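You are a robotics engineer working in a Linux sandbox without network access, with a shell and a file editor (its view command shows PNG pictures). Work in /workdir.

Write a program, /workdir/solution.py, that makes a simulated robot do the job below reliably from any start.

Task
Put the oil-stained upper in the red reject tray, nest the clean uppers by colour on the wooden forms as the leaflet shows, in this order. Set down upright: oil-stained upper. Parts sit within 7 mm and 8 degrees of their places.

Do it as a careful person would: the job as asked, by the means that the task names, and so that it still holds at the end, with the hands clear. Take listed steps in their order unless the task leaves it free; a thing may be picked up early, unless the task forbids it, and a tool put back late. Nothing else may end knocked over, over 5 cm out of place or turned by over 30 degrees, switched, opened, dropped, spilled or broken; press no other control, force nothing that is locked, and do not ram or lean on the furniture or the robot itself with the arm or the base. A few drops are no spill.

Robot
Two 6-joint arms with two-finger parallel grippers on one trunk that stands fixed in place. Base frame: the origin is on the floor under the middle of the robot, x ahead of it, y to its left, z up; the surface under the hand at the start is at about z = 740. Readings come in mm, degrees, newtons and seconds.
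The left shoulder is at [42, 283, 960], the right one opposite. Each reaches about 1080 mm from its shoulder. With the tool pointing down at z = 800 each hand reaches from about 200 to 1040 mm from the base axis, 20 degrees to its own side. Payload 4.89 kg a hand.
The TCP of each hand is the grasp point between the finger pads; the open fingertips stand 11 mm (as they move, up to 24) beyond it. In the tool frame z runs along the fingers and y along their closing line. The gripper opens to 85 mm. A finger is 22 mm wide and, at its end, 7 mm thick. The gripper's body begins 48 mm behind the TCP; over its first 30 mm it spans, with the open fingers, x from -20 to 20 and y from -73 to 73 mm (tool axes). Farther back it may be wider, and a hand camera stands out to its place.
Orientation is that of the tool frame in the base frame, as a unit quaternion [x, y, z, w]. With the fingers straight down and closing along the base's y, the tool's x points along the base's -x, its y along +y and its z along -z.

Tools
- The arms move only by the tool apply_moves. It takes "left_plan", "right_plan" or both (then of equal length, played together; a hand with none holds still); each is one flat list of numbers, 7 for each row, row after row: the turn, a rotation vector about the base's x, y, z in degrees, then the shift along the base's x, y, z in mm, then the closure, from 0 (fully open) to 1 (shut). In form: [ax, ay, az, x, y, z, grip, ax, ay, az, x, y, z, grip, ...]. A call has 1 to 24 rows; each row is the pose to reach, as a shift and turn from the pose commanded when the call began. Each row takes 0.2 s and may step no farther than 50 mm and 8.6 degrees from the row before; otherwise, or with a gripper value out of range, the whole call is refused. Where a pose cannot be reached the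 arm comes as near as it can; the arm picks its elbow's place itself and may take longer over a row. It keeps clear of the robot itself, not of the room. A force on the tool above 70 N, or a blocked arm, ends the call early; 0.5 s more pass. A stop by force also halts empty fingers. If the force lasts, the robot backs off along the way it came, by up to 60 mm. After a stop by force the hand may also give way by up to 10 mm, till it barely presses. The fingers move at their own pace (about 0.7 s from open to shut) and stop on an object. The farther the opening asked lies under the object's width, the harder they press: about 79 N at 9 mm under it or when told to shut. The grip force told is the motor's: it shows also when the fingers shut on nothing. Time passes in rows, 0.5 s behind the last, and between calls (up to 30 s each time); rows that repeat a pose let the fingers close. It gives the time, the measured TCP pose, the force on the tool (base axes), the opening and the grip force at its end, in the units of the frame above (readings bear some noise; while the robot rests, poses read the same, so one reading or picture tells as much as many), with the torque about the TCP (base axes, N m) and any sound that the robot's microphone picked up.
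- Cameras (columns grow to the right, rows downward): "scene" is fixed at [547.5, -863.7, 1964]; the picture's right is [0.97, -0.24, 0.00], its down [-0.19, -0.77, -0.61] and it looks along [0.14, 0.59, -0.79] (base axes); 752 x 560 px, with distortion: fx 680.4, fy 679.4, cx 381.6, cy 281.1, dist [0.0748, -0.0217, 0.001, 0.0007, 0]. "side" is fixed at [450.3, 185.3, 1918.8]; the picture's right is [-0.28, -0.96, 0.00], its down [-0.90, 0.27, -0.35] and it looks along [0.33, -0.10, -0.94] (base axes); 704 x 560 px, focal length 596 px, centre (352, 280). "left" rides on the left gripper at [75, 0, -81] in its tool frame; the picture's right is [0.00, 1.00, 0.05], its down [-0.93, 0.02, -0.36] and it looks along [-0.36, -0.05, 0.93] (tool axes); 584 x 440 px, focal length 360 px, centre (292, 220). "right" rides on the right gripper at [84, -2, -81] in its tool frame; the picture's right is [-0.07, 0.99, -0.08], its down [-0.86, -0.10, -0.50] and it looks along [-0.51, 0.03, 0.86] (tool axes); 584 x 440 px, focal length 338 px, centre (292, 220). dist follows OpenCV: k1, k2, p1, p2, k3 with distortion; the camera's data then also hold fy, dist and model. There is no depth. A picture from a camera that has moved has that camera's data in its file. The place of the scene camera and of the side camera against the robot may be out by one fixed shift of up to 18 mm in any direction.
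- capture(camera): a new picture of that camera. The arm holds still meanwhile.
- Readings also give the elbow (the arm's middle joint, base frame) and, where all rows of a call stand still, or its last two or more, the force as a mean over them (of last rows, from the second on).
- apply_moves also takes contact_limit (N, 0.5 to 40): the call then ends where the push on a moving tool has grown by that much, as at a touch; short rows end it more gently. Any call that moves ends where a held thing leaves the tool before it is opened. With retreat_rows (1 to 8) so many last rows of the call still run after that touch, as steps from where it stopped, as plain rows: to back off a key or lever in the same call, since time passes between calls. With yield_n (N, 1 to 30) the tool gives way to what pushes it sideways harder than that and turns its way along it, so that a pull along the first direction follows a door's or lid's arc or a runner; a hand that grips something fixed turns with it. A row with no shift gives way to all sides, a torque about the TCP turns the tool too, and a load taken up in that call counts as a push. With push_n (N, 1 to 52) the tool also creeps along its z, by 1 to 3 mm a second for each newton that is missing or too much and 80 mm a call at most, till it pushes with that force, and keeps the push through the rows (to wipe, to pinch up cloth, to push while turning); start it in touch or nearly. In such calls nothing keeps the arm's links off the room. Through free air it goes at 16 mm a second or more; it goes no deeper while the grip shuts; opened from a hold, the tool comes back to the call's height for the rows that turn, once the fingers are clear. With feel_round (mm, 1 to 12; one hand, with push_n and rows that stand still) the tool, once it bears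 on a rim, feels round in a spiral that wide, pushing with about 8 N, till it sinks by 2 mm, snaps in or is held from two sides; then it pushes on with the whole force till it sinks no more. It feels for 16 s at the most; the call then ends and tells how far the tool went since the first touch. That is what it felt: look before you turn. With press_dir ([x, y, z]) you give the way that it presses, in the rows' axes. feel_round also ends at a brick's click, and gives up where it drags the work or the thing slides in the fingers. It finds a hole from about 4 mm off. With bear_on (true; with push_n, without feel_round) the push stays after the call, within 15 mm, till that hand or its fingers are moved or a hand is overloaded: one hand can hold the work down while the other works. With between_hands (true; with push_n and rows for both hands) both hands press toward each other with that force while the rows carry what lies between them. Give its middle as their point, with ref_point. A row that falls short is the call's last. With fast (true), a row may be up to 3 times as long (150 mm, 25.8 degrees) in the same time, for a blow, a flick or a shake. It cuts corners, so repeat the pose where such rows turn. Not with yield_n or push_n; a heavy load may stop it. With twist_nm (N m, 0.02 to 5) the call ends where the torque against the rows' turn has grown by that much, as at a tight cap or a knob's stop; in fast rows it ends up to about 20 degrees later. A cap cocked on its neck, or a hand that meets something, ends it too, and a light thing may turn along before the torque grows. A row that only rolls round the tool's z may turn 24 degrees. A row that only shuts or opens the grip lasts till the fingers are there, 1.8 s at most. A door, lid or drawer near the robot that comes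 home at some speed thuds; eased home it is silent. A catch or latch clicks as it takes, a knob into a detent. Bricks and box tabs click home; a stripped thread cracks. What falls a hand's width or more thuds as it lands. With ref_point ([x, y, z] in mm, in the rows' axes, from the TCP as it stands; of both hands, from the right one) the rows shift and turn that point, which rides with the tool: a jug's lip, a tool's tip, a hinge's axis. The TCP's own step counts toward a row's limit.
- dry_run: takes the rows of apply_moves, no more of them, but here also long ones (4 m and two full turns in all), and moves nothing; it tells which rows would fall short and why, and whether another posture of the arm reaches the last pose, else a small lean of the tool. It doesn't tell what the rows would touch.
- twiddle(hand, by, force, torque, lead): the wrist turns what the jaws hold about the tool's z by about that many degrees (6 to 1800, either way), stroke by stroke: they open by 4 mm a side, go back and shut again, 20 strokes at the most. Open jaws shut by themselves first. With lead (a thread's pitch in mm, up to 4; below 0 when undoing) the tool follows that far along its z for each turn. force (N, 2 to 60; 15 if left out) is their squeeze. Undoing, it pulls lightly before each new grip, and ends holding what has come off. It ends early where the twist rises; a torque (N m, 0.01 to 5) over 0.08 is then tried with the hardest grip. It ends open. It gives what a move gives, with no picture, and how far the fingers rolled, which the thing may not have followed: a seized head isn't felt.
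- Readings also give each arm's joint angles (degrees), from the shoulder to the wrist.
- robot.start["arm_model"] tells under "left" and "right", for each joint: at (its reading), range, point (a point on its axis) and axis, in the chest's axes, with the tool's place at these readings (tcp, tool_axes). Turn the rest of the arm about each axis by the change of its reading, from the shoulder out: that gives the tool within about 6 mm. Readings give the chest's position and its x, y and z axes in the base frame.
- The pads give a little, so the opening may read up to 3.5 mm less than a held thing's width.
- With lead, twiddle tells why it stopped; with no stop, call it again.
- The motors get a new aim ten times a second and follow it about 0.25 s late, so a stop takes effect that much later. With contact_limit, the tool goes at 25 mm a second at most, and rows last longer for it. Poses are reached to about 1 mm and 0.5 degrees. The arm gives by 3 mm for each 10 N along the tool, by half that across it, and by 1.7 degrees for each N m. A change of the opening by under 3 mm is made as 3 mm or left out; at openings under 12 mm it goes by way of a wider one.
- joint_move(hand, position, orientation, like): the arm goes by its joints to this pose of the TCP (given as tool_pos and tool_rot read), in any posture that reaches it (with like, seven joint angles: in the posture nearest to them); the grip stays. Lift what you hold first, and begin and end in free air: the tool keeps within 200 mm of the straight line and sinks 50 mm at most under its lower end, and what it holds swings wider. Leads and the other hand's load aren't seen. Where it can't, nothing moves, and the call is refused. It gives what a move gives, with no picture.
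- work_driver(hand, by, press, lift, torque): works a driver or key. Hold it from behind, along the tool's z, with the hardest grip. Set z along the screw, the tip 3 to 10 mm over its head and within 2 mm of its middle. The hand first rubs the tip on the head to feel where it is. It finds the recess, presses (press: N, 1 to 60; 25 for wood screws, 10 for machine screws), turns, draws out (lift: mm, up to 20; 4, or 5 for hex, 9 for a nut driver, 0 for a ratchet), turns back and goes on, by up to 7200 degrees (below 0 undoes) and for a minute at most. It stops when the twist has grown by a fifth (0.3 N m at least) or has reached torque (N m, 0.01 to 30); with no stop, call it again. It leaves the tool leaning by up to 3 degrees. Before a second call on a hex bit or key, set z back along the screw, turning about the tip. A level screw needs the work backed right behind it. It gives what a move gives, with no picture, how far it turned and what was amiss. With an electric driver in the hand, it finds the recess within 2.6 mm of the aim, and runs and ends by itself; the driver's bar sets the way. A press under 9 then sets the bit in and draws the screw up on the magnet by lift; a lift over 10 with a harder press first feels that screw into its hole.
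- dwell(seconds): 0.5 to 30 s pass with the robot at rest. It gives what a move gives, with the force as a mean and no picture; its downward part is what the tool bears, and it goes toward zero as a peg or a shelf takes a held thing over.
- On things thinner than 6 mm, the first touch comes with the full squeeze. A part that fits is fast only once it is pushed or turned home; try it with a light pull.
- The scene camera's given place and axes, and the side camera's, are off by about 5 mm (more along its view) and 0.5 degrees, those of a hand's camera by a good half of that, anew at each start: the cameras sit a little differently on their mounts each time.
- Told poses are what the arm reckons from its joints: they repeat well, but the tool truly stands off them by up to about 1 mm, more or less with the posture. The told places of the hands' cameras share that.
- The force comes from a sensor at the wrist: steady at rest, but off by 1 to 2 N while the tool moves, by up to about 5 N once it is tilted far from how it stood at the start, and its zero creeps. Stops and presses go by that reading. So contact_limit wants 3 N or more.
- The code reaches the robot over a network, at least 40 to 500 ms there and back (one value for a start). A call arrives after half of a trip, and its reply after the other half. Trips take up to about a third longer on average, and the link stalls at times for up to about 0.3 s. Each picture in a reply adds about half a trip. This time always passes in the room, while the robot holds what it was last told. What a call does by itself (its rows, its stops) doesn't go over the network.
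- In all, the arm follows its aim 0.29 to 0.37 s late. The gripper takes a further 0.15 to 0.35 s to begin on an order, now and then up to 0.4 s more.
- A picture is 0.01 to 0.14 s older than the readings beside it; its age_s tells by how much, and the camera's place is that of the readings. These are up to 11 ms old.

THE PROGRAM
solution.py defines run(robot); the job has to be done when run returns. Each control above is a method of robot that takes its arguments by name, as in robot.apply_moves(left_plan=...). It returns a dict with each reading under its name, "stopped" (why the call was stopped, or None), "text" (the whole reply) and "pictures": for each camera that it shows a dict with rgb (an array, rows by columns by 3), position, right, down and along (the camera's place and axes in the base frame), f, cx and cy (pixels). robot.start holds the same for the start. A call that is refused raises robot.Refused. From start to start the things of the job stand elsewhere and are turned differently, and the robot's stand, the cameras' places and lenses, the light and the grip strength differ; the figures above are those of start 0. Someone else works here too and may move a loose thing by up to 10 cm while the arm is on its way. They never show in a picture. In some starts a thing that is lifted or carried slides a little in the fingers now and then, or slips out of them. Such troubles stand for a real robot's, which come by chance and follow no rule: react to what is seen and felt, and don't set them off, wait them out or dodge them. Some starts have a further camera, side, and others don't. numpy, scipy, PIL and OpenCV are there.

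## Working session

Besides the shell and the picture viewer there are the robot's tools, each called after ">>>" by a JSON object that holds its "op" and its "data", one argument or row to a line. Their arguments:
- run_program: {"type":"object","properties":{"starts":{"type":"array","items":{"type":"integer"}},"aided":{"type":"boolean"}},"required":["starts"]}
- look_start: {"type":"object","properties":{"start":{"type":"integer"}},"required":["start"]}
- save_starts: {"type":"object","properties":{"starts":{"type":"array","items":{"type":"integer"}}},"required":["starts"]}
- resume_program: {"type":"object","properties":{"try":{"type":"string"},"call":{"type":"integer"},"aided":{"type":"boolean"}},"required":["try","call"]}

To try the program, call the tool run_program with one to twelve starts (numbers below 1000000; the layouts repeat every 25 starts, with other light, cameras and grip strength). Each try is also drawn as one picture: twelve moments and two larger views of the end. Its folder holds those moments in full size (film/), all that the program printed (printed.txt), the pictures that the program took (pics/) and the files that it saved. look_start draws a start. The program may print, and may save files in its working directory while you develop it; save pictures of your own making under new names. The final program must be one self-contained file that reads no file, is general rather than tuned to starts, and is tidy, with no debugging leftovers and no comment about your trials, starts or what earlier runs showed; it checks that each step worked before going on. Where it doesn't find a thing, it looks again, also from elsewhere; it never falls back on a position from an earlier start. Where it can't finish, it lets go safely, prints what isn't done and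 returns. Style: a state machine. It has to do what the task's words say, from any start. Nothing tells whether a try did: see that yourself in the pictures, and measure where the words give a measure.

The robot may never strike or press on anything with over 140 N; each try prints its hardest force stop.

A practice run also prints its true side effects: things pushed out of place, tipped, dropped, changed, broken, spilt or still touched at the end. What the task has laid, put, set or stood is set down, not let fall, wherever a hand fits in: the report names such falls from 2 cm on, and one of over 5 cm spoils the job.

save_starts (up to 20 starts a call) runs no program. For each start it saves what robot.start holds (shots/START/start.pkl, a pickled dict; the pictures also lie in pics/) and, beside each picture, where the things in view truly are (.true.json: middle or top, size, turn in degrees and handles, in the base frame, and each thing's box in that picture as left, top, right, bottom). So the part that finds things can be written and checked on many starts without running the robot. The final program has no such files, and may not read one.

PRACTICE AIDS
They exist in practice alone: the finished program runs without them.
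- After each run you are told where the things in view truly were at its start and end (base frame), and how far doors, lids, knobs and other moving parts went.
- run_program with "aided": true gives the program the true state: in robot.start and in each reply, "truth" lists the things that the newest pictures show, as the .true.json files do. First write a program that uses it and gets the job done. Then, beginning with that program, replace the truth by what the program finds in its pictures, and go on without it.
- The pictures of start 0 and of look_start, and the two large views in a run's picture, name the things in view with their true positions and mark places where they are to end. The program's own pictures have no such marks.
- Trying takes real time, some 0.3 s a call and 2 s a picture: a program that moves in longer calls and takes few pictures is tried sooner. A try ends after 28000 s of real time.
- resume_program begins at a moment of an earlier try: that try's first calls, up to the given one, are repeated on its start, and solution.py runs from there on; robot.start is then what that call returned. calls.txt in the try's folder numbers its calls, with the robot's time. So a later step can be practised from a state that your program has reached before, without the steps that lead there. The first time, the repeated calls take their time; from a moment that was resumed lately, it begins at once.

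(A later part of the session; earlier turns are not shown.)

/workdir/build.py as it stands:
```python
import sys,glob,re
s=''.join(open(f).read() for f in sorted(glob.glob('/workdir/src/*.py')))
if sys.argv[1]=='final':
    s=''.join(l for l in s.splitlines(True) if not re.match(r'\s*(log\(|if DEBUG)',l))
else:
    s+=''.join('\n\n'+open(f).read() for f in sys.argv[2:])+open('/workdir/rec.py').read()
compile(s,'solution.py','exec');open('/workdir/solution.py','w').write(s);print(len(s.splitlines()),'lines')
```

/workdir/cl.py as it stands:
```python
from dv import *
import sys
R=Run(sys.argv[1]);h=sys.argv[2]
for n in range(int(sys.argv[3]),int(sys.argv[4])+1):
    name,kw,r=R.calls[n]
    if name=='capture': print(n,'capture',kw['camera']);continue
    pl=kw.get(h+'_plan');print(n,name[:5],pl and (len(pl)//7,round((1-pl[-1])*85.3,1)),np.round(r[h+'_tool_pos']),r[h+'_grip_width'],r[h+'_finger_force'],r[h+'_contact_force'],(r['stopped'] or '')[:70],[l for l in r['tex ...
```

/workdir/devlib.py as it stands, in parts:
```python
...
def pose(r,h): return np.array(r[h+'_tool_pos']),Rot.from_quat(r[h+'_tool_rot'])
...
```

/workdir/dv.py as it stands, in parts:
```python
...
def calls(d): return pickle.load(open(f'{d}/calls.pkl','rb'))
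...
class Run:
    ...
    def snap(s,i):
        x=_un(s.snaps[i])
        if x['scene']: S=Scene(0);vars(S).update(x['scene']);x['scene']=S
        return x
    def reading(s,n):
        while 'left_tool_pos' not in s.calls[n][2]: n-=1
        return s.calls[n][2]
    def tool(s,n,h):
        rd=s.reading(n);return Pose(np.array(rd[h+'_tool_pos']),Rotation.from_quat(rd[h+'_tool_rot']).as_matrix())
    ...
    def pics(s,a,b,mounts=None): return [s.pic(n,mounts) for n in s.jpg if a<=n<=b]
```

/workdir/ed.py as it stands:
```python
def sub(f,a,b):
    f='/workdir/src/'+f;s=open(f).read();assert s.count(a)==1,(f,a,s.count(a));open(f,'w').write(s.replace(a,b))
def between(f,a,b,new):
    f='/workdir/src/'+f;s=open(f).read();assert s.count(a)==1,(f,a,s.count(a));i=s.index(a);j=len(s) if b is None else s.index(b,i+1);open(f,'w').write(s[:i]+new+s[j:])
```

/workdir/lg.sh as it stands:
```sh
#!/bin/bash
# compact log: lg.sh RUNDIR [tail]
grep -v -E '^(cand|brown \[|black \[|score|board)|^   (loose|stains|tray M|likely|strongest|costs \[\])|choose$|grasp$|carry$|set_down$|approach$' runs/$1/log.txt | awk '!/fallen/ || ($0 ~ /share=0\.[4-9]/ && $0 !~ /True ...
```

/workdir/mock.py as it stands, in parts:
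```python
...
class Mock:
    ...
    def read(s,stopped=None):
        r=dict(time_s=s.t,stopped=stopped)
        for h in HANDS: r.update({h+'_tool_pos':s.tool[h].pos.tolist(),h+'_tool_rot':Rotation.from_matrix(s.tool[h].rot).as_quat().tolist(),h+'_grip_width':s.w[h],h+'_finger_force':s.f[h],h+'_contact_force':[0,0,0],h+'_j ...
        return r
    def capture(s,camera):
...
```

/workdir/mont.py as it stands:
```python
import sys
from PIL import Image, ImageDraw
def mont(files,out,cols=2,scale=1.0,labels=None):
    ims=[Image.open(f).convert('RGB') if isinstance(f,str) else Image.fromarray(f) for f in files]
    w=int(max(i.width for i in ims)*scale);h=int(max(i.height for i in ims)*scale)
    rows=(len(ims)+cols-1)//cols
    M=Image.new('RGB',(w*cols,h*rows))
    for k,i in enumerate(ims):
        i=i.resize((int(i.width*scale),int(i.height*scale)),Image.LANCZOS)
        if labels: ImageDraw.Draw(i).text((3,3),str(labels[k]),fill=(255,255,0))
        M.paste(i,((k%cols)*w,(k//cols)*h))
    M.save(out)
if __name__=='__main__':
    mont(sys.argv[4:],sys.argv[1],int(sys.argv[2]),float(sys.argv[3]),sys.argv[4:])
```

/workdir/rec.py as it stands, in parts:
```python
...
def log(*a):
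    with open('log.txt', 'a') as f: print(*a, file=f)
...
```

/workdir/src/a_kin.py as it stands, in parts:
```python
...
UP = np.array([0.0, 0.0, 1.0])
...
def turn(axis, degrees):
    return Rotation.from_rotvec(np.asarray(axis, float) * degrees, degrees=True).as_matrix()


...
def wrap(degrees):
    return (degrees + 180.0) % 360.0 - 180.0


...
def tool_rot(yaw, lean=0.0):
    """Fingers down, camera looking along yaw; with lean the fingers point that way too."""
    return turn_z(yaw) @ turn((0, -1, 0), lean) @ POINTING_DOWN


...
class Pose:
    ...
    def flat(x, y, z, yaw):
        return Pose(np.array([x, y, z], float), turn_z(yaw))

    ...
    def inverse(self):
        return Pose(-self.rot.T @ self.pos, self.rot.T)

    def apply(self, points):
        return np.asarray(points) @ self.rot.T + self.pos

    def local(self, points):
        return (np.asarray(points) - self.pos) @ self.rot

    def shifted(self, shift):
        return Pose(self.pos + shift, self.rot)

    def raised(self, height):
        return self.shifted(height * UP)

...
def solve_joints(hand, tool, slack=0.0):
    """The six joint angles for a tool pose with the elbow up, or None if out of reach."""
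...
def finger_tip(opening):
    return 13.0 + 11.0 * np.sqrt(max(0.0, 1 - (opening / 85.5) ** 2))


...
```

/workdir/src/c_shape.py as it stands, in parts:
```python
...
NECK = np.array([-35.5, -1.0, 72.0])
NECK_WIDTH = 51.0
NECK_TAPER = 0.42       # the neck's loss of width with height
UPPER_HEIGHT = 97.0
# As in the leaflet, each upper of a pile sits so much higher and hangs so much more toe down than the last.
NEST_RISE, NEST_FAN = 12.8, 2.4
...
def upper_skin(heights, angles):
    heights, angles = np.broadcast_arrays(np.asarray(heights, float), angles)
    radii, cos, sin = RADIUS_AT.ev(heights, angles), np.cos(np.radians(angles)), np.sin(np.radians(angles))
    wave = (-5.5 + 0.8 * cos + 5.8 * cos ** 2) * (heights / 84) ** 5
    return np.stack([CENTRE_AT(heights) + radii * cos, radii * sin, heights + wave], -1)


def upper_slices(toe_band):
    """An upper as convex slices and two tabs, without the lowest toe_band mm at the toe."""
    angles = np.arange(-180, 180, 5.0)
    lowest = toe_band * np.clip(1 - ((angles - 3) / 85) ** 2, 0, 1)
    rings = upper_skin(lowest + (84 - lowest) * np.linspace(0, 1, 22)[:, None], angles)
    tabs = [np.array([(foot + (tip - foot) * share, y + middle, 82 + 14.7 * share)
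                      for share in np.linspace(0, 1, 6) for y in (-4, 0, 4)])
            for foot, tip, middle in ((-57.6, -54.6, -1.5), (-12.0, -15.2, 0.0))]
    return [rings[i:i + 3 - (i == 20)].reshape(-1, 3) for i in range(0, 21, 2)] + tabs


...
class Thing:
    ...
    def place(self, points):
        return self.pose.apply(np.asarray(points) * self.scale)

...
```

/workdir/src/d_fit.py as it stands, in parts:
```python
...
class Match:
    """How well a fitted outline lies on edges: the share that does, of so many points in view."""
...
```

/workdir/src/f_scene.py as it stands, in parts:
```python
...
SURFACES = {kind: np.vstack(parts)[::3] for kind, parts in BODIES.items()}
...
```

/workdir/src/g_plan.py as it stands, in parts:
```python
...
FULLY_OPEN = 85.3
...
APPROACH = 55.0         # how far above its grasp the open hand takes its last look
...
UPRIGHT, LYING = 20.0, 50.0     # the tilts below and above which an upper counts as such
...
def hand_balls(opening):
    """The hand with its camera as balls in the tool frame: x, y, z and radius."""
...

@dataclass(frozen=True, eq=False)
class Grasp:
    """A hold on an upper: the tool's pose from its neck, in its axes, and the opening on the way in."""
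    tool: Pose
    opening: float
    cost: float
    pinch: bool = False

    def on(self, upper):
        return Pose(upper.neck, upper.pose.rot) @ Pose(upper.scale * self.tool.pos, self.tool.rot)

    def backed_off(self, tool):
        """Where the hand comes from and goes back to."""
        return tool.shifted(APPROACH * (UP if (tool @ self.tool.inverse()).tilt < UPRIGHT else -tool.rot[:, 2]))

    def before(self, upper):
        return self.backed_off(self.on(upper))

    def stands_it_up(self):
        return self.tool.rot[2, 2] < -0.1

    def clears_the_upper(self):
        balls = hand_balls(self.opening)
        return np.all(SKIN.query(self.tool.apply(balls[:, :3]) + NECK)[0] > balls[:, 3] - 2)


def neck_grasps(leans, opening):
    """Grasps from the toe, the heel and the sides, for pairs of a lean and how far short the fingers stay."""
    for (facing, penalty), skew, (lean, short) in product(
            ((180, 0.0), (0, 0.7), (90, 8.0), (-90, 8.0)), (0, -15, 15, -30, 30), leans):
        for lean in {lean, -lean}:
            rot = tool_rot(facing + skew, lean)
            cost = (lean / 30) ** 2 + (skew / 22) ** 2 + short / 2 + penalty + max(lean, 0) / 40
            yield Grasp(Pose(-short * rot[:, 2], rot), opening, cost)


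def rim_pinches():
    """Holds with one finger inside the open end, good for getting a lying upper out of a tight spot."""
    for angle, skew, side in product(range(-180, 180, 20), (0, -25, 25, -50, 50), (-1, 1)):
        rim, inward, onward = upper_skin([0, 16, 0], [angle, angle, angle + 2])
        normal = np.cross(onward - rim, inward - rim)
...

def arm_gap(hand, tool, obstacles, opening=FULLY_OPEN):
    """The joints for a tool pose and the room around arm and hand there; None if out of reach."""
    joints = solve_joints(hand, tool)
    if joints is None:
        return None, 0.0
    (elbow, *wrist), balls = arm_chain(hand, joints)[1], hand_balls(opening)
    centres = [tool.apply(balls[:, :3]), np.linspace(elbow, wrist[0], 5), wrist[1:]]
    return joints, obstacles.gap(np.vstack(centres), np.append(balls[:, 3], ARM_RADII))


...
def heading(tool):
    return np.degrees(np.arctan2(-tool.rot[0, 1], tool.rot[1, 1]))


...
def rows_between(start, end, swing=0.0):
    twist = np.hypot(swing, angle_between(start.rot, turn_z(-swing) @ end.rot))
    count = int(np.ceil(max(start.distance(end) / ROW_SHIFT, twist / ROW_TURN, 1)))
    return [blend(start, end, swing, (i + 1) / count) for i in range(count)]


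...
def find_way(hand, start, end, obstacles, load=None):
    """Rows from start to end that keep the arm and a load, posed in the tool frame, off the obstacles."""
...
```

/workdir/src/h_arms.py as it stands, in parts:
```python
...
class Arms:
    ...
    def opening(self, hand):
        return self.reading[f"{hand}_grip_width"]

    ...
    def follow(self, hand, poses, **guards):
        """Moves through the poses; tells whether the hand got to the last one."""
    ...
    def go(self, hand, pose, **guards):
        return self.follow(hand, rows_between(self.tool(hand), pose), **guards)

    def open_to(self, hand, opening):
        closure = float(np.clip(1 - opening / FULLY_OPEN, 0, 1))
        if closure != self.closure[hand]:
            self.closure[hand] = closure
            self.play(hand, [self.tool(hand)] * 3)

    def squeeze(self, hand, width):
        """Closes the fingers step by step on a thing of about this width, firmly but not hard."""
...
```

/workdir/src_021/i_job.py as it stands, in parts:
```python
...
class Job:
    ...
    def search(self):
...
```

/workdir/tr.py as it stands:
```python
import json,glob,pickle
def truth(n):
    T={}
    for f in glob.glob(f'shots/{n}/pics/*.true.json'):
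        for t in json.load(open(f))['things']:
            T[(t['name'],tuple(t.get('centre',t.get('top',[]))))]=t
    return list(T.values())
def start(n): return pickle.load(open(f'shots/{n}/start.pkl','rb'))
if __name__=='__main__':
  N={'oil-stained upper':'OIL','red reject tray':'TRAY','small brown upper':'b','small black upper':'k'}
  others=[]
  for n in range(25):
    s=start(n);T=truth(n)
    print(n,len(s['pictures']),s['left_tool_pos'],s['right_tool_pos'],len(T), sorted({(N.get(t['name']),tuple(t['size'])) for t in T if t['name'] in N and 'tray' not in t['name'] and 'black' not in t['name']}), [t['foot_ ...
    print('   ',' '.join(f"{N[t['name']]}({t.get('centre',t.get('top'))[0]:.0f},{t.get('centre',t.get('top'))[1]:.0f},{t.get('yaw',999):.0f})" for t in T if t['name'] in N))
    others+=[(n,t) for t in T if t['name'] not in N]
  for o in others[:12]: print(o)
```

```bash
cd /workdir && cat > gs.py <<'E'
import glob,re,collections,sys,numpy as np
rows=[]
for d in sorted(glob.glob('runs/%s*'%sys.argv[1])):
    L=open(d+'/log.txt').read()
    for blk in L.split('   plan ')[1:]:
        m=re.match(r"(\w+) \[.*?\] (-?\d+) (\d+) (\w+) (-?\d+) \((-?\d+), (\d+)",blk)
        w=re.search(r'width ([\d.]+) ([\d.]+)',blk)
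        if not m or not w or 'INJECT' in blk or int(m[3])>20: continue
        s=re.search(r'seen Match.*?\) \[(.*?)\] \[(.*?)\]',blk);sl=re.findall(r'slid ([\d.]+)',blk)
        lost='slipped' in blk; early=lost and float(re.search(r'fingers \[.* (\d+)\.\]',blk)[1])<835
        h=int(m[5]);sk=(h+90)%180-90
        rows.append((m[1]=='tray',sk,abs(int(m[6])),int(m[7]),float(w[2]),lost,early,bool(sl) and not lost,float(s[2].split()[2]) if s else np.nan,d[5:]))
G=collections.defaultdict(list)
for r in rows: G[r[0],r[1],r[2]>=45].append(r)
for k in sorted(G):
    g=G[k];y=np.array([r[8] for r in g]);y=y[~np.isnan(y)]
    print('reject' if k[0] else 'clean ','skew',k[1],'steep' if k[2] else '     ','n',len(g),'lost',sum(r[5] for r in g),'early',[r[9] for r in g if r[6]][:3],'slid',sum(r[7] for r in g),'yaw',y.round() if len(y)<22 else (y.mean().round(1),y.std().round(1),y.min(),y.max()))
for lo,hi in((0,30),(30,45),(45,60),(60,200)):
    g=[r for r in rows if lo<=r[4]<hi];print(lo,hi,len(g),'lost',sum(r[5] for r in g),'slid',sum(r[7] for r in g))
E
python gs.py '02[1-9]'
```

```text
clean  skew -90       n 1 lost 0 early [] slid 0 yaw [-0.]
clean  skew -75       n 2 lost 0 early [] slid 0 yaw [1. 1.]
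clean  skew -30       n 1 lost 0 early [] slid 1 yaw [-0.]
clean  skew -15       n 54 lost 3 early ['026_start343', '026_start343'] slid 5 yaw (np.float64(-1.3), np.float64(1.3), np.float64(-5.3), np.float64(1.4))
clean  skew 0       n 190 lost 23 early ['026_start343', '026_start343', '026_start343'] slid 15 yaw (np.float64(-0.4), np.float64(1.5), np.float64(-5.1), np.float64(10.3))
clean  skew 0 steep n 6 lost 1 early [] slid 0 yaw [-2. -1. -1.  2. -2.]
clean  skew 15       n 37 lost 4 early ['025_start336'] slid 2 yaw (np.float64(-1.0), np.float64(1.0), np.float64(-3.8), np.float64(1.4))
clean  skew 15 steep n 2 lost 0 early [] slid 0 yaw [-0. -1.]
clean  skew 30       n 1 lost 0 early [] slid 1 yaw [6.]
reject skew -30       n 1 lost 0 early [] slid 1 yaw [-8.]
reject skew -30 steep n 7 lost 7 early ['026_start339', '026_start339', '026_start339'] slid 0 yaw []
reject skew -15       n 4 lost 1 early ['026_start343'] slid 0 yaw [ 0. -0.  2.]
reject skew 0       n 36 lost 2 early ['024_start331', '025_start336'] slid 7 yaw (np.float64(2.0), np.float64(2.3), np.float64(-1.7), np.float64(6.7))
reject skew 0 steep n 2 lost 0 early [] slid 0 yaw [3. 0.]
reject skew 15       n 1 lost 0 early [] slid 0 yaw [-0.]
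0 30 99 lost 15 slid 10
30 45 134 lost 9 slid 7
45 60 68 lost 13 slid 8
60 200 44 lost 4 slid 7
```

```bash
cd /workdir && ./lg.sh 026_start343 400 | grep -E 'plan|width|slid|SETBACK|INJ|stopped|seen' | cut -c1-110 | tail -75
```

```text
 width 50.9 67.4
 slid 12.6
 seen 0.77/113 [-1.2 -2.8 -0.6] [-0. 0.5 -2.9]
 plan brown [ 497. -197. 734.] -48 0 right 180 (0, 0, '') -> brown [ 782. -130. 758.] -9 2
 width 49.6 53.4
 #250 stopped: stopped in row 1 (right hand): the held thing left the tool; the commanded pose is now the meas
 SETBACK An upper slipped out of the fingers [ 498. -197. 825.]
 plan brown [ 498. -195. 734.] -46 0 right 180 (0, 0, '') -> brown [ 782. -130. 758.] -9 2
 width 49.6 41.5
 slid 18.3
 #270 stopped: stopped in row 3 (right hand): the held thing left the tool; the commanded pose is now the meas
 slid 92.9
 SETBACK An upper slipped out of the fingers [ 499. -194. 839.]
 plan brown [ 497. -191. 734.] -43 0 right 180 (0, 0, '') -> brown [ 782. -130. 758.] -9 2
 width 49.6 52.2
 SETBACK An upper slipped out of the fingers [ 498. -191. 801.]
 plan brown [ 497. -189. 734.] -41 0 right 180 (0, 0, '') -> brown [ 782. -130. 758.] -9 2
 width 49.6 41.4
 slid 19.0
 #311 stopped: stopped in row 3 (right hand): the held thing left the tool; the commanded pose is now the meas
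 slid 96.0
 SETBACK An upper slipped out of the fingers [ 498. -189. 839.]
 plan brown [ 497. -186. 734.] -39 0 right 180 (0, 0, '') -> brown [ 782. -130. 758.] -9 2
 width 49.3 41.3
 slid 17.6
 #335 stopped: stopped in row 3 (right hand): the held thing left the tool; the commanded pose is now the meas
 slid 92.1
 SETBACK An upper slipped out of the fingers [ 497. -186. 838.]
 plan brown [ 496. -182. 734.] -36 0 right 180 (0, 0, '') -> brown [ 782. -130. 758.] -9 2
 width 49.6 46.6
 slid 19.0
 #359 stopped: stopped in row 3 (right hand): the held thing left the tool; the commanded pose is now the meas
 slid 93.3
 SETBACK An upper slipped out of the fingers [ 497. -181. 838.]
 plan brown [ 496. -178. 734.] -34 0 right 180 (0, 0, '') -> brown [ 782. -130. 758.] -9 2
 width 49.6 52.9
 #381 stopped: stopped in row 1 (right hand): the held thing left the tool; the commanded pose is now the meas
 slid 17.1
 #382 stopped: stopped in row 3 (right hand): the held thing left the tool; the commanded pose is now the meas
 slid 94.0
 SETBACK An upper slipped out of the fingers [ 496. -178. 839.]
 plan brown [ 495. -175. 734.] -32 0 right 180 (0, 0, '') -> brown [ 782. -130. 758.] -9 2
 width 49.6 52.4
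 #403 stopped: stopped in row 1 (right hand): the held thing left the tool; the commanded pose is now the meas
 SETBACK An upper slipped out of the fingers [ 496. -174. 801.]
 plan brown [ 494. -172. 734.] -30 0 right 180 (0, 0, '') -> brown [ 782. -130. 758.] -9 2
 width 49.3 41.6
 slid 19.0
 #423 stopped: stopped in row 3 (right hand): the held thing left the tool; the commanded pose is now the meas
 slid 88.8
 SETBACK An upper slipped out of the fingers [ 495. -171. 839.]
 plan brown [ 493. -170. 734.] -28 0 right 180 (0, 0, '') -> brown [ 782. -130. 758.] -9 2
 width 49.6 51.8
 #444 stopped: stopped in row 1 (right hand): the held thing left the tool; the commanded pose is now the meas
 slid 18.3
 SETBACK The upper could not be brought to its place [ 782. -130. 758.]
 #446 stopped: stopped in row 1 (right hand): the held thing left the tool; the commanded pose is now the meas
 slid 90.2
 SETBACK An upper slipped out of the fingers [ 493. -169. 790.]
 plan brown [ 487. -169. 734.] -20 0 right 180 (0, 0, '') -> brown [ 782. -130. 758.] -9 2
 width 49.6 51.5
 #474 stopped: stopped in row 1 (right hand): the held thing left the tool; the commanded pose is now the meas
 slid 18.3
 SETBACK The upper could not be brought to its place [ 782. -130. 758.]
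 #476 stopped: stopped in row 1 (right hand): the held thing left the tool; the commanded pose is now the meas
 slid 89.0
 SETBACK An upper slipped out of the fingers [ 488. -168. 789.]
 plan brown [ 483. -165. 734.] -18 0 right 180 (0, 0, '') -> brown [ 782. -130. 758.] -9 2
 width 49.6 51.2
 #504 stopped: stopped in row 1 (right hand): the held thing left the tool; the commanded pose is now the meas
 slid 19.0
 SETBACK The upper could not be brought to its place [ 782. -130. 758.]
 #506 stopped: stopped in row 1 (right hand): the held thing left the tool; the commanded pose is now the meas
 slid 91.4
 SETBACK An upper slipped out of the fingers [ 483. -164. 790.]
```

```bash
cd /workdir && python cl.py 343 right 243 252; python cl.py 343 right 263 272;  python cl.py 343 right 286 293; ./lg.sh 026_start343 400 | grep -E 'plan|width|slid|SETBACK|INJ|stopped|seen' | cut -c1-110 | head -50; cat > w.py <<'E'
from dv import *
R=Run(343)
P=R.pics(243,248)+R.pics(264,268)
mont([p.rgb for p in P],'/tmp/a.png',2,labels=[p.n for p in P])
E
python w.py; sed -n 243,250p runs/026_start343/calls.txt | cut -c1-150
```

```text
243 apply (22, 85.3) [ 551. -154.  911.] 85.1 0.0 [0.1, 0.0, -0.1]  []
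244 apply (8, 85.3) [ 472. -170.  862.] 85.1 0.1 [0.5, 0.2, 0.4]  []
245 capture right
246 apply (3, 85.3) [ 473. -170.  807.] 85.1 0.0 [-0.1, 0.7, 0.7]  []
247 capture right
248 apply (3, 43.5) [ 473. -170.  807.] 49.6 53.4 [0.0, 0.5, 1.1]  []
249 apply (1, 43.5) [ 473. -170.  827.] 41.6 46.9 [-0.5, -0.1, 2.8]  []
250 apply (8, 43.5) [ 473. -170.  848.] 44.0 0.1 [0.2, 0.3, -0.3] stopped in row 1 (right hand): the held thing left the tool; the comma []
251 apply (3, 85.3) [ 473. -170.  848.] 85.1 0.0 [-0.2, 0.6, -0.1]  []
252 apply (2, 85.3) [ 473. -170.  903.] 85.1 0.1 [0.1, 0.2, -0.8]  []
263 capture right
264 apply (3, 85.3) [ 472. -169.  808.] 85.1 0.1 [-0.1, 0.4, 0.7]  []
265 capture right
266 apply (3, 43.5) [ 472. -169.  808.] 49.6 41.5 [-0.3, 0.5, 0.7]  []
267 apply (1, 43.5) [ 473. -169.  826.] 45.1 17.2 [0.0, 0.5, -0.8]  []
268 apply (3, 37.6) [ 473. -169.  826.] 41.9 34.3 [0.1, 0.2, -0.4]  []
269 apply (3, 34.4) [ 473. -169.  826.] 41.9 66.5 [-0.3, 0.0, 0.3]  []
270 apply (10, 34.4) [ 473. -169.  893.] 33.9 0.0 [-0.3, 0.1, -0.5] stopped in row 3 (right hand): the held thing left the tool; the comma []
271 apply (3, 26.4) [ 473. -169.  893.] 26.4 0.1 [0.0, -0.3, 0.0]  []
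272 apply (3, 18.9) [ 473. -169.  893.] 19.2 0.0 [0.0, -0.6, -0.4]  []
286 apply (11, 85.3) [ 471. -168.  863.] 85.1 0.1 [0.0, 0.7, 0.7]  []
287 capture right
288 apply (3, 85.3) [ 471. -167.  808.] 85.1 0.0 [-0.3, 0.1, 1.4]  []
289 capture right
290 apply (3, 43.5) [ 471. -167.  808.] 49.6 52.2 [0.1, 0.0, 1.4]  []
291 apply (1, 43.5) [ 470. -167.  826.] 53.1 0.0 [0.2, -0.1, -0.3]  []
292 apply (3, 85.3) [ 470. -167.  826.] 85.1 0.0 [0.2, -0.4, -0.1]  []
293 apply (2, 85.3) [ 470. -167.  880.] 85.1 0.1 [0.0, 0.3, -0.1]  []
 plan tray [ 523. -525. 734.] -27 0 right 0 (-15, 0, '') -> tray [ 651. -691. 738.] -14 0
 SETBACK The upper is not where it was [ 523. -525. 785.]
 plan tray [ 579. -524. 734.] -29 0 right 165 (0, 0, '') -> tray [ 651. -691. 738.] 166 0
 width 51.2 67.7
 slid 16.0
 #50 stopped: stopped in row 3 (right hand): the held thing left the tool; the commanded pose is now the measu
 slid 90.7
 SETBACK An upper slipped out of the fingers [ 652. -691. 821.]
 plan tray [ 674. -688. 739.] -167 2 right 180 (0, 0, '') -> None [ 654. -468. 734.] 45 0
 width 48.3 41.4
 seen 0.9/220 [-6.1 5.2 1.2] [0.7 0.7 6.1]
 plan tray [ 646. -466. 734.] 52 0 right 180 (0, 0, '') -> tray [ 651. -691. 738.] -14 0
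 width 49.6 53.4
 slid 4.5
 seen 0.73/242 [ 0.7 2.8 -0.9] [-1. -0.2 6.1]
 SETBACK The upper sits off its place None
 plan tray [ 653. -688. 737.] -8 1 right 180 (0, 0, '') -> tray [ 651. -691. 738.] -14 0
 width 49.9 53.1
 slid 4.5
 seen 0.76/243 [ 0.2 2.7 -0.7] [-0.9 -0.3 6.7]
 SETBACK The upper sits off its place None
 plan tray [ 652. -688. 738.] -8 1 right 180 (0, 0, '') -> tray [ 651. -691. 738.] -14 0
 width 49.6 53.7
 slid 3.8
 seen 0.76/242 [-0.3 3.7 -0.9] [-0.3 -0.2 6.5]
 plan black [ 789. -380. 734.] 168 0 right 165 (0, 0, '') -> black [ 766. -246. 746.] -9 0
 width 50.9 67.0
 #142 stopped: stopped in row 1 (right hand): the held thing left the tool; the commanded pose is now the meas
 slid 92.6
 SETBACK An upper slipped out of the fingers [ 789. -380. 804.]
 plan black [ 790. -381. 734.] 168 0 right 165 (0, 0, '') -> black [ 766. -246. 746.] -9 0
 width 49.9 53.0
 SETBACK An upper slipped out of the fingers [ 792. -381. 800.]
 plan black [ 792. -382. 734.] 168 0 right 165 (0, 0, '') -> black [ 766. -246. 746.] -9 0
 width 50.4 67.3
 slid 8.8
 seen 0.71/100 [-2.6 -1.5 -0.9] [ 0.5 0.8 -2.9]
 plan brown [777. -1. 734.] 4 0 left 180 (-15, 0, '') -> brown [ 785. -131. 746.] -9 0
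 width 49.9 53.7
 #197 stopped: stopped in row 1 (left hand): the held thing left the tool; the commanded pose is now the measu
 INJECT over black 125
 SETBACK An upper slipped out of the fingers [568. 21. 908.]
 plan brown [764. -11. 734.] -2 0 right 180 (0, 0, '') -> brown [ 785. -131. 746.] -9 0
 width 49.6 50.4
 slid 17.1
 seen 0.81/91 [-1.7 2. -1.3] [ 0.5 -0.4 1.7]
 plan black [592. -6. 734.] 65 0 right 165 (0, 0, '') -> black [ 763. -246. 758.] -9 2
 width 50.9 67.4
 slid 12.6
 seen 0.77/113 [-1.2 -2.8 -0.6] [-0. 0.5 -2.9]
243 486.1 s apply_moves
244 488.4 s apply_moves
245 488.5 s capture
246 491.6 s apply_moves
247 491.7 s capture
248 493.9 s apply_moves
249 495.5 s apply_moves
250 496.4 s apply_moves
```

View /tmp/a.png

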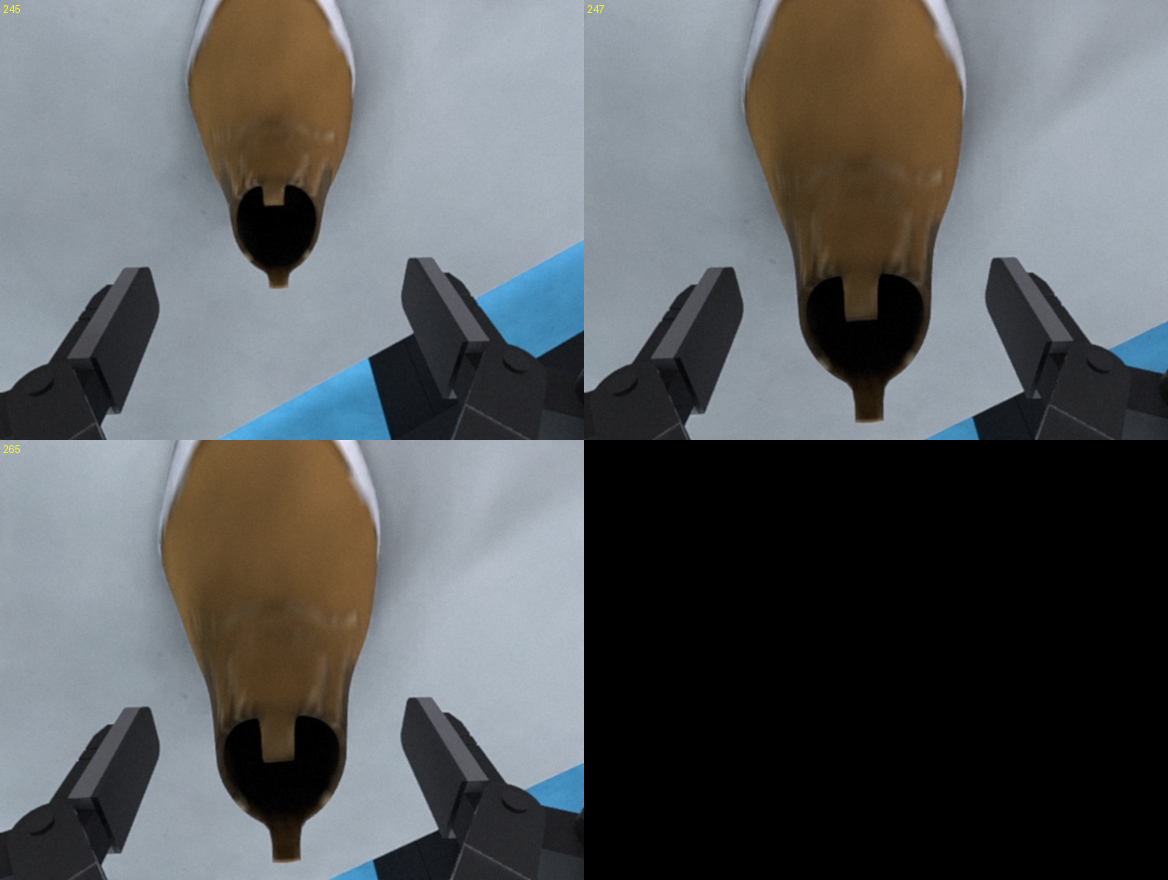

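```bash
cd /workdir && cat > w.py <<'E'
from dv import *
import re
for d in sorted(glob.glob('runs/02[2-6]*')):
    R=Run(d);L=open(d+'/log.txt').read();out=[];F=[]
    for blk in L.split('   plan ')[1:]:
        m=re.search(r'#(\d+) carry',blk)
        if not m or 'pinch' in blk: continue
        h='left' if ' left ' in blk.split('\n')[0] else 'right';n=int(m[1]);w0=R.reading(n)[h+'_grip_width'];F.append(R.reading(n)[h+'_finger_force']);s=''
        ask=R.calls[n][1][h+'_plan'][-1]
        for k in range(n+1,n+6):
            name,kw,r=R.calls[k]
            if name!='apply_moves' or h+'_plan' not in kw: continue
            if kw[h+'_plan'][-1]!=ask: break
            dw=r[h+'_grip_width']-w0
            if dw>1: s='O%d'%(k-n);break
            if r[h+'_finger_force']<4: s='X%d'%(k-n);break
            if dw<-0.8: s='%d@%d'%(-dw/.42,k-n);break
        out.append(s or '.')
    print(d[5:],'F%d'%np.median(F),' '.join(out))
E
python w.py
```

```text
numpy/_core/fromnumeric.py:3860: RuntimeWarning: Mean of empty slice.
  return _methods._mean(a, axis=axis, dtype=dtype,
numpy/_core/_methods.py:144: RuntimeWarning: invalid value encountered in scalar divide
  ret = ret.dtype.type(ret / rcount)
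Traceback (most recent call last):
  File "/workdir/w.py", line 19, in <module>
    print(d[5:],'F%d'%np.median(F),' '.join(out))
                ~~~~~^~~~~~~~~~~~~
ValueError: cannot convert float NaN to integer
```

```bash
cd /workdir && sed -i "s/np.median(F)/np.median(F or [0])/" w.py && python w.py
```

```text
022_start304 F0 
022_start305 F0 
022_start306 F0 
022_start307 F0 
023_start304 F20 . . . . . . 19@1 . . . . . . . . . . X1 X1 3@3 .
023_start305 F20 . . 5@2 3@2 . . . . . . 4@1 3@3 . . . .
023_start306 F38 . . . X1 . . . . . . . . . 2@3 . . 12@2 . .
023_start307 F54 . . . . . . . . . . . . .
023_start308 F42 . . . . . . . . .
023_start309 F19 . . . 5@2 . . . . . . . . . . . . 3@2 11@3 2@3 . X2 X2 .
024_start325 F36 . . . . . . . . . . .
024_start326 F54 . . . . . . . . . . .
024_start327 F57 . . . 4@3 X2 2@2 . . 1@2 . 8@2 .
024_start328 F51 . . . . . . . X2 . . .
024_start329 F29 . . . . . . . . . . . . . .
024_start330 F92 3@2 5@2 . . 3@2 . . . . . 2@3 X2 .
024_start331 F32 X2 . . . . X2 X2 . . . . 5@2 3@2 . . X2 .
024_start332 F83 . . . . . . . . . . .
024_start333 F41 . . . . . . . . . .
024_start334 F27 . . . . . . . . . .
024_start335 F32 . . . . . . . . . .
024_start336 F40 2@2 . . . 3@3 . . . 3@2 . . . . . . .
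025_start329 F29 . . . . . . . . . .
025_start332 F83 . . . . . . . . . . .
025_start333 F40 . . . . . . . . . .
025_start336 F38 3@2 . . . 5@2 . . . 5@2 . . . . . X3 X1 X2 2@1 .
026_start337 F29 . 5@2 6@2 . . . . . . X2 2@2 . . . 5@3 . . . . X2 . . 4@2 . .
026_start338 F60 . . 2@1 . . X2 . . . X2 5@2 . .
026_start339 F22 X1 X1 X1 X1 X1 X1 X1 8@2
026_start340 F32 . . . . . . . . . . . 5@2 . . . . .
026_start341 F32 . . . . . . . . . . . . . X1 . . . . 3@4 . . . 3@1 . . . . . . . . . . .
026_start342 F23 . . 18@1 . . . . . . . . . . . . X2 . . 4@1 . . . . . . . X2 . . 4@2 . X1 .
026_start343 F52 15@1 . 4@1 3@1 3@1 X1 O1 8@1 14@1 X1 10@1 19@1 10@1 O1 10@1 8@1 11@1 18@1 O1 8@1 13@1 12@1 18@1
```

```bash
cd /workdir && cat > w.py <<'E'
from dv import *
R=Run(343);s=R.snap(0);S=s['scene'];print(S.table,S.board.scale,s['mounts']);print([t for t in R.calls[245][2]['truth']])
E
python w.py; cat > xb.py <<'E'
def run(robot):
    A=Arms(robot);h='right';table=734.2;SC=SCALE
    def truth(near):
        T=robot.capture(camera=h)['truth'];T=[t for t in T if 'upper' in t['name']]
        return min(T,key=lambda t:np.linalg.norm(np.array(t['centre'])-near)) if T else None
    near=np.array([497,-197,782.])
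    def collar(angle,depth,side,top=84):
        rim,down,onward=upper_skin([84,70,84],[angle,angle,angle+2])
        if top>84: rim=np.array([-15.2,0,96.7]) if angle==0 else np.array([-54.6,-1.5,96.7]);down=np.array([-12,0,82.]) if angle==0 else np.array([-57.6,-1.5,82.]);t=np.array([0,1.,0])
        else: t=(upper_skin(76,angle+25)-upper_skin(76,angle-25))*(1,1,0)
        n=np.cross(t,down-rim);n/=np.linalg.norm(n);z=np.cross(n,t);z/=np.linalg.norm(z)
        rot=np.column_stack([side*np.cross(n,z),side*n,z])
        return Pose(SC*rim+(depth-24)*z,rot)
    for name,args in (('front tab',(0,11,1,97)),('heel tab',(180,11,1,97)),('side+',(90,10,1)),('side-',(-90,10,1)),('45',(55,10,1)),('125',(-125,10,1)),('side deep',(90,18,1))):
        t=truth(near);U=Pose.flat(*t['centre'][:2],table,t['yaw']);near=np.array(t['centre'])
        gs=[U@collar(args[0],args[1],sd,*args[3:]) for sd in (1,-1)]
        gs=[g for g in gs if solve_joints(h,g) is not None and solve_joints(h,g.raised(80)) is not None]
        g=min(gs,key=lambda g:abs(solve_joints(h,g)[5]-solve_joints(h,A.tool(h))[5]))
        A.follow(h,find_way(h,A.tool(h),g.raised(50),None));A.open_to(h,20)
        ok=A.go(h,g,contact_limit=5);A.open_to(h,0)
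        t1=truth(near)
        print(name,ok,'width',A.opening(h),A.reading[h+'_finger_force'],A.reading[h+'_contact_force'],'pinched',U.local(t1['centre']).round(1),wrap(t1['yaw']-U.yaw),t1['tilt'])
        ok=A.go(h,g.raised(60));ok=A.follow(h,rows_between(g.raised(60),g.shifted((30,-130,80)))+rows_between(g.shifted((30,-130,80)),g.raised(60)))
        t1=truth(near+60*UP)
        print('   carried',ok,A.opening(h),(U.local(t1['centre'])-60*UP).round(1),wrap(t1['yaw']-U.yaw),t1['tilt'])
        A.go(h,g.raised(-3),contact_limit=5);A.open_to(h,20);A.go(h,g.raised(50))
E

```

```text
734.2847623855382 1.017326467737314 {'left': array([-1.2 , -0.61, -0.63,  0.09, -0.02, -0.07]), 'right': array([-0.92,  1.6 ,  0.9 , -0.49,  0.18,  0.36])}
[{'name': 'oil-stained upper', 'centre': [653.0, -686.0, 787.0], 'size': [155.0, 97.0, 102.0], 'yaw': -8.0, 'tilt': 0, 'foot_top_z': [736.0, 838.0]}, {'name': 'small brown upper', 'centre': [689.0, 172.0, 782.0], 'size': [153.0, 96.0, 100.0], 'yaw': 11.0, 'tilt': 0, 'foot_top_z': [732.0, 832.0]}, {'name': 'small brown upper', 'centre': [499.0, -197.0, 782.0], 'size': [153.0, 96.0, 100.0], 'yaw': -49.0, 'tilt': 0, 'foot_top_z': [732.0, 832.0]}, {'name': 'small brown upper', 'centre': [669.0, 319.0, 782.0], 'size': [153.0, 96.0, 100.0], 'yaw': -153.0, 'tilt': 0, 'foot_top_z': [732.0, 832.0]}, {'name': 'small brown upper', 'centre': [877.0, 140.0, 782.0], 'size': [153.0, 96.0, 100.0], 'yaw': 9.0, 'tilt': 0, 'foot_top_z': [732.0, 832.0]}, {'name': 'small brown upper', 'centre': [785.0, -128.0, 793.0], 'size': [153.0, 96.0, 100.0], 'yaw': -7.0, 'tilt': 0, 'foot_top_z': [743.0, 843.0]}, {'name': 'small black upper', 'centre': [767.0, -247.0, 793.0], 'size': [153.0, 96.0, 100.0], 'yaw': -11.0, 'tilt': 0, 'foot_top_z': [743.0, 843.0]}, {'name':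 'small black upper', 'centre': [989.0, 295.0, 782.0], 'size': [153.0, 96.0, 100.0], 'yaw': 17.0, 'tilt': 0, 'foot_top_z': [732.0, 832.0]}, {'name': 'small black upper', 'centre': [766.0, -246.0, 805.0], 'size': [153.0, 96.0, 100.0], 'yaw': -11.0, 'tilt': 2, 'foot_top_z': [752.0, 859.0]}, {'name': 'small black upper', 'centre': [821.0, -537.0, 782.0], 'size': [153.0, 96.0, 100.0], 'yaw': 5.0, 'tilt': 0, 'foot_top_z': [732.0, 832.0]}]
```

```bash
cd /workdir && sed -i 's/SC=SCALE/SC=1.0173/' xb.py && python build.py dev xb.py
```

```text
1901 lines
```

>>> {"op": "resume_program", "data": {
  "try": "026_start343",
  "call": 244,
  "aided": true
}}

```text
start 343: the program ran to its end; ended at 607 s after 78 calls; force stops 0; side effects: none; picture: runs/027_start343/film.png
truly, at the start (base frame, mm): oil-stained upper middle [524.0, -524.0, 783.0], turned -26.0 degrees; red reject tray top [653.0, -690.0, 736.0], turned 75.0 degrees; small brown upper middle [689.0, 172.0, 782.0], turned 11.0 degrees; small brown upper middle [499.0, -197.0, 782.0], turned -49.0 degrees; small brown upper middle [669.0, 319.0, 782.0], turned -153.0 degrees; small brown upper middle [877.0, 140.0, 782.0], turned 9.0 degrees; small brown upper middle [779.0, 1.0, 782.0], turned 4.0 degrees; small black upper middle [790.0, -380.0, 782.0], turned 168.0 degrees; small black upper middle [989.0, 295.0, 782.0], turned 17.0 degrees; small black upper middle [593.0, -5.0, 782.0], turned 65.0 degrees; small black upper middle [821.0, -537.0, 782.0], turned 5.0 degrees
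truly, at the end (base frame, mm): oil-stained upper middle [653.0, -686.0, 787.0], turned -8.0 degrees; red reject tray top [653.0, -690.0, 736.0], turned 75.0 degrees; small brown upper middle [689.0, 172.0, 782.0], turned 11.0 degrees; small brown upper middle [478.0, -235.0, 782.0], turned -75.0 degrees; small brown upper middle [669.0, 319.0, 782.0], turned -153.0 degrees; small brown upper middle [877.0, 140.0, 782.0], turned 9.0 degrees; small brown upper middle [785.0, -128.0, 793.0], turned -7.0 degrees; small black upper middle [767.0, -247.0, 793.0], turned -11.0 degrees; small black upper middle [989.0, 295.0, 782.0], turned 17.0 degrees; small black upper middle [766.0, -246.0, 805.0], turned -11.0 degrees; small black upper middle [821.0, -537.0, 782.0], turned 5.0 degrees
front tab True width 1.9 62.3 [-0.4, 1.2, 1.5] pinched [ 0.8 -0.7 47.8] -2.0 0
   carried True 1.9 [ 0.8 -0.7 46.8] -2.0 0
heel tab True width 1.9 62.6 [-0.2, -1.0, 0.2] pinched [-0.4 -2.2 47.8] -2.0 0
   carried True 1.9 [-0.9 -4.4 47.8] -2.0 0
side+ True width 4.0 64.5 [-0.1, 0.3, 0.9] pinched [-2.  -1.  47.8] -4.0 0
   carried True 4.0 [-1.4 -0.2 47.8] -4.0 0
side- True width 4.0 65.5 [-0.1, 0.0, 0.6] pinched [-1.1 -1.7 47.8] 2.0 0
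   carried True 4.0 [-1.4 -0.3 46.8] 2.0 1
45 True width 4.0 64.9 [-0.1, 1.2, 1.8] pinched [-2.2 -3.3 48.8] -10.0 1
   carried False 0.0 [ 20.9 -26.2 -12.2] -17.0 0
125 True width 4.8 65.9 [-0.3, 0.1, 1.9] pinched [-0.3 -0.9 49.8] 0.0 2
   carried True 4.5 [ 0.7  1.9 57.8] 1.0 3
side deep True width 4.0 65.5 [-0.4, 0.2, 1.3] pinched [-1.  -2.8 47.8] -5.0 0
   carried True 4.0 [-1.6 -1.5 47.8] -5.0 0
```

```bash
cd /workdir && python - <<'E'
from ed import *
sub('c_shape.py','''NECK_WIDTH = 51.0
''','''NECK_WIDTH, TAB_WIDTH, LEATHER_THICKNESS = 51.0, 10.0, 2.0
''')
sub('c_shape.py','''UPPER_HEIGHT = 97.0
''','''PULL_TABS = np.array([[(-12.0, 0.0, 82.0), (-15.2, 0.0, 96.7)], [(-57.6, -1.5, 82.0), (-54.6, -1.5, 96.7)]])
UPPER_HEIGHT = 97.0
''')
sub('c_shape.py','''    tabs = [np.array([(foot + (tip - foot) * share, y + middle, 82 + 14.7 * share)
                      for share in np.linspace(0, 1, 6) for y in (-4, 0, 4)])
            for foot, tip, middle in ((-57.6, -54.6, -1.5), (-12.0, -15.2, 0.0))]
''','''    tabs = [np.vstack([np.linspace(foot, tip, 6) + (0, y, 0) for y in (-4, 0, 4)]) for foot, tip in PULL_TABS]
''')
between('g_plan.py','''@dataclass(frozen=True, eq=False)
class Grasp:''','def arm_gap','''@dataclass(frozen=True, eq=False)
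class Grasp:
    """A hold on a point of an upper: the tool's pose from there, the width held and the opening on the way in."""
    point: np.ndarray
    tool: Pose
    width: float
    opening: float
    cost: float

    def on(self, upper):
        return Pose(upper.neck + upper.place(self.point) - upper.place(NECK), upper.pose.rot) @ self.tool

    def backed_off(self, tool):
        """Where the hand comes from and goes back to."""
        return tool.shifted(APPROACH * (UP if (tool @ self.tool.inverse()).tilt < UPRIGHT else -tool.rot[:, 2]))

    def before(self, upper):
        return self.backed_off(self.on(upper))

    def stands_it_up(self):
        return self.tool.rot[2, 2] < -0.1

    def clears_the_upper(self):
        balls = hand_balls(self.opening)
        return np.all(SKIN.query(self.point + self.tool.apply(balls[:, :3]))[0] > balls[:, 3] - 2)


def lean_cost(lean):
    return (lean / 30) ** 2 + max(lean, 0) / 40


def neck_grasps(leans, opening):
    """Grasps from the toe, the heel and the sides, for pairs of a lean and how far short the fingers stay."""
    for (facing, penalty), skew, (lean, short) in product(
            ((180, 0.0), (0, 0.7), (90, 8.0), (-90, 8.0)), (0, -15, 15, -30, 30), leans):
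        for lean in {lean, -lean}:
            rot = tool_rot(facing + skew, lean)
            cost = lean_cost(lean) + (skew / 17) ** 4 + short / 2 + penalty
            yield Grasp(NECK, Pose(-short * rot[:, 2], rot), NECK_WIDTH, opening, cost)


def tab_pinches(leans):
    """Holds on a pull tab with the lowest corner of the pads, which stay just above the collar."""
    for (foot, tip), facing, lean in product(PULL_TABS, (90, -90, 180, 0), leans):
        by_faces = abs(facing) == 90
        slant = np.degrees(np.arctan2(*(tip - foot)[::2]))
        rot = turn((0, 1, 0), slant * by_faces) @ tool_rot(facing, lean)
        middle, corner = (rot @ (np.sign(lean) * (11 - inset), 0, finger_tip(0) - inset) for inset in (5.5, 0))
        yield Grasp(np.array([0.3 * foot[0] + 0.7 * tip[0], NECK[1], foot[2] + 4]),
                    Pose(-np.append(middle[:2], corner[2]), rot), LEATHER_THICKNESS if by_faces else TAB_WIDTH,
                    22.0 if by_faces else 40.0, lean_cost(lean) + abs(tip[0]) / 40 + (16 if by_faces else 18))


def rim_pinches():
    """Holds with one finger inside the open end, good for getting a lying upper out of a tight spot."""
    for angle, skew, side in product(range(-180, 180, 20), (0, -25, 25, -50, 50), (-1, 1)):
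        rim, inward, onward = upper_skin([0, 16, 0], [angle, angle, angle + 2])
        normal = np.cross(onward - rim, inward - rim)
        normal, along = normal / np.linalg.norm(normal), np.cross(normal, onward - rim)
        along /= np.linalg.norm(along)
        rot = turn(normal, skew) @ np.column_stack([side * np.cross(normal, along), side * normal, along])
        yield Grasp(rim, Pose(7 * along, rot), LEATHER_THICKNESS, 26.0, 30 + (skew / 22) ** 2)


SKIN = cKDTree(SURFACES["black"])
GRASPS = [*neck_grasps([(0, 0), (15, 0), (30, 0), (45, 0), (55, 0), *product((50, 60), (8, 15))], FULLY_OPEN),
          *tab_pinches(range(-60, 61, 15))]
GRASPS_IF_LYING = list(filter(Grasp.clears_the_upper, [
    *neck_grasps(product((0, 25, 50, 60, 70, 80, 95, 110), (2, 8, 14)), 76.0),
    *tab_pinches(range(-120, 121, 20)), *rim_pinches()]))


''')
E
cat > w.py <<'E'
from dv import *
for g in tab_pinches((-45,0,45)):
    c=g.point+g.tool.apply([(11,0,24),(-11,0,24)]);print(g.width,round(heading(g.tool)),c.round(1).tolist(),round(g.cost,1),g.clears_the_upper())
print(len(GRASPS),len(GRASPS_IF_LYING))
E
python w.py
cat > xb.py <<'E'
def run(robot):
    A=Arms(robot);h='right';table=734.2;SC=1.0173
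    def truth(near):
        T=robot.capture(camera=h)['truth'];T=[t for t in T if 'upper' in t['name']]
        return min(T,key=lambda t:np.linalg.norm(np.array(t['centre'])-near)) if T else None
    near=np.array([497,-197,782.])
    for tab,facing,lean in ((0,2,0),(1,2,0),(0,2,-30),(0,2,-45),(1,3,45),(1,3,60),(0,3,30),(0,0,30),(0,0,-30),(1,0,45),(1,0,60),(0,1,-45)):
        t=truth(near);U=Thing('brown',Pose.flat(*t['centre'][:2],table,t['yaw']),SC);near=np.array(t['centre'])
        G=list(tab_pinches([lean]))[4*tab+facing];g=G.on(U);U=U.pose
        way=solve_joints(h,g) is not None and find_way(h,A.tool(h),g.raised(55),None)
        if not way: print(tab,facing,lean,'no way');continue
        A.follow(h,way);A.open_to(h,G.opening)
        ok=A.go(h,g,contact_limit=5);A.squeeze(h,G.width)
        t1=truth(near)
        print(tab,facing,lean,ok,'width',A.opening(h),A.reading[h+'_finger_force'],A.reading[h+'_contact_force'],'pinched',U.local(t1['centre']).round(1),wrap(t1['yaw']-U.yaw),t1['tilt'])
        ok=A.go(h,g.raised(40));ok=A.follow(h,rows_between(g.raised(40),g.shifted((60,-100,40)))+rows_between(g.shifted((60,-100,40)),g.raised(40)))
        t1=truth(near+40*UP)
        print('   carried',ok,A.opening(h),(U.local(t1['centre'])-40*UP).round(1),wrap(t1['yaw']-U.yaw),t1['tilt'])
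        A.go(h,g.raised(-3),contact_limit=5);A.open_to(h,G.opening);A.go(h,g.raised(100))
E
python build.py dev xb.py
```

```text
2.0 90 [[-15.9, -16.6, 101.2], [-12.6, -1.0, 86.0]] 18.6 True
2.0 90 [[-13.1, -12.0, 86.0], [-13.1, 10.0, 86.0]] 16.4 True
2.0 90 [[-12.6, -1.0, 86.0], [-15.9, 14.6, 101.2]] 19.8 True
2.0 -90 [[-15.9, 14.6, 101.2], [-12.6, -1.0, 86.0]] 18.6 True
2.0 -90 [[-13.1, 10.0, 86.0], [-13.1, -12.0, 86.0]] 16.4 True
2.0 -90 [[-12.6, -1.0, 86.0], [-15.9, -16.6, 101.2]] 19.8 True
10.0 180 [[1.3, -1.0, 101.6], [-14.2, -1.0, 86.0]] 20.6 True
10.0 180 [[-3.2, -1.0, 86.0], [-25.2, -1.0, 86.0]] 18.4 True
10.0 180 [[-14.2, -1.0, 86.0], [-29.8, -1.0, 101.6]] 21.8 True
10.0 0 [[-29.8, -1.0, 101.6], [-14.2, -1.0, 86.0]] 20.6 True
10.0 0 [[-25.2, -1.0, 86.0], [-3.2, -1.0, 86.0]] 18.4 True
10.0 0 [[-14.2, -1.0, 86.0], [1.3, -1.0, 101.6]] 21.8 True
2.0 90 [[-53.9, -16.6, 101.2], [-57.1, -1.0, 86.0]] 19.6 True
2.0 90 [[-56.6, -12.0, 86.0], [-56.6, 10.0, 86.0]] 17.4 True
2.0 90 [[-57.1, -1.0, 86.0], [-53.9, 14.6, 101.2]] 20.7 True
2.0 -90 [[-53.9, 14.6, 101.2], [-57.1, -1.0, 86.0]] 19.6 True
2.0 -90 [[-56.6, 10.0, 86.0], [-56.6, -12.0, 86.0]] 17.4 True
2.0 -90 [[-57.1, -1.0, 86.0], [-53.9, -16.6, 101.2]] 20.7 True
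10.0 180 [[-39.9, -1.0, 101.6], [-55.5, -1.0, 86.0]] 21.6 True
10.0 180 [[-44.5, -1.0, 86.0], [-66.5, -1.0, 86.0]] 19.4 True
10.0 180 [[-55.5, -1.0, 86.0], [-71.1, -1.0, 101.6]] 22.7 True
10.0 0 [[-71.1, -1.0, 101.6], [-55.5, -1.0, 86.0]] 21.6 True
10.0 0 [[-66.5, -1.0, 86.0], [-44.5, -1.0, 86.0]] 19.4 True
10.0 0 [[-55.5, -1.0, 86.0], [-39.9, -1.0, 101.6]] 22.7 True
412 1107
1912 lines
```

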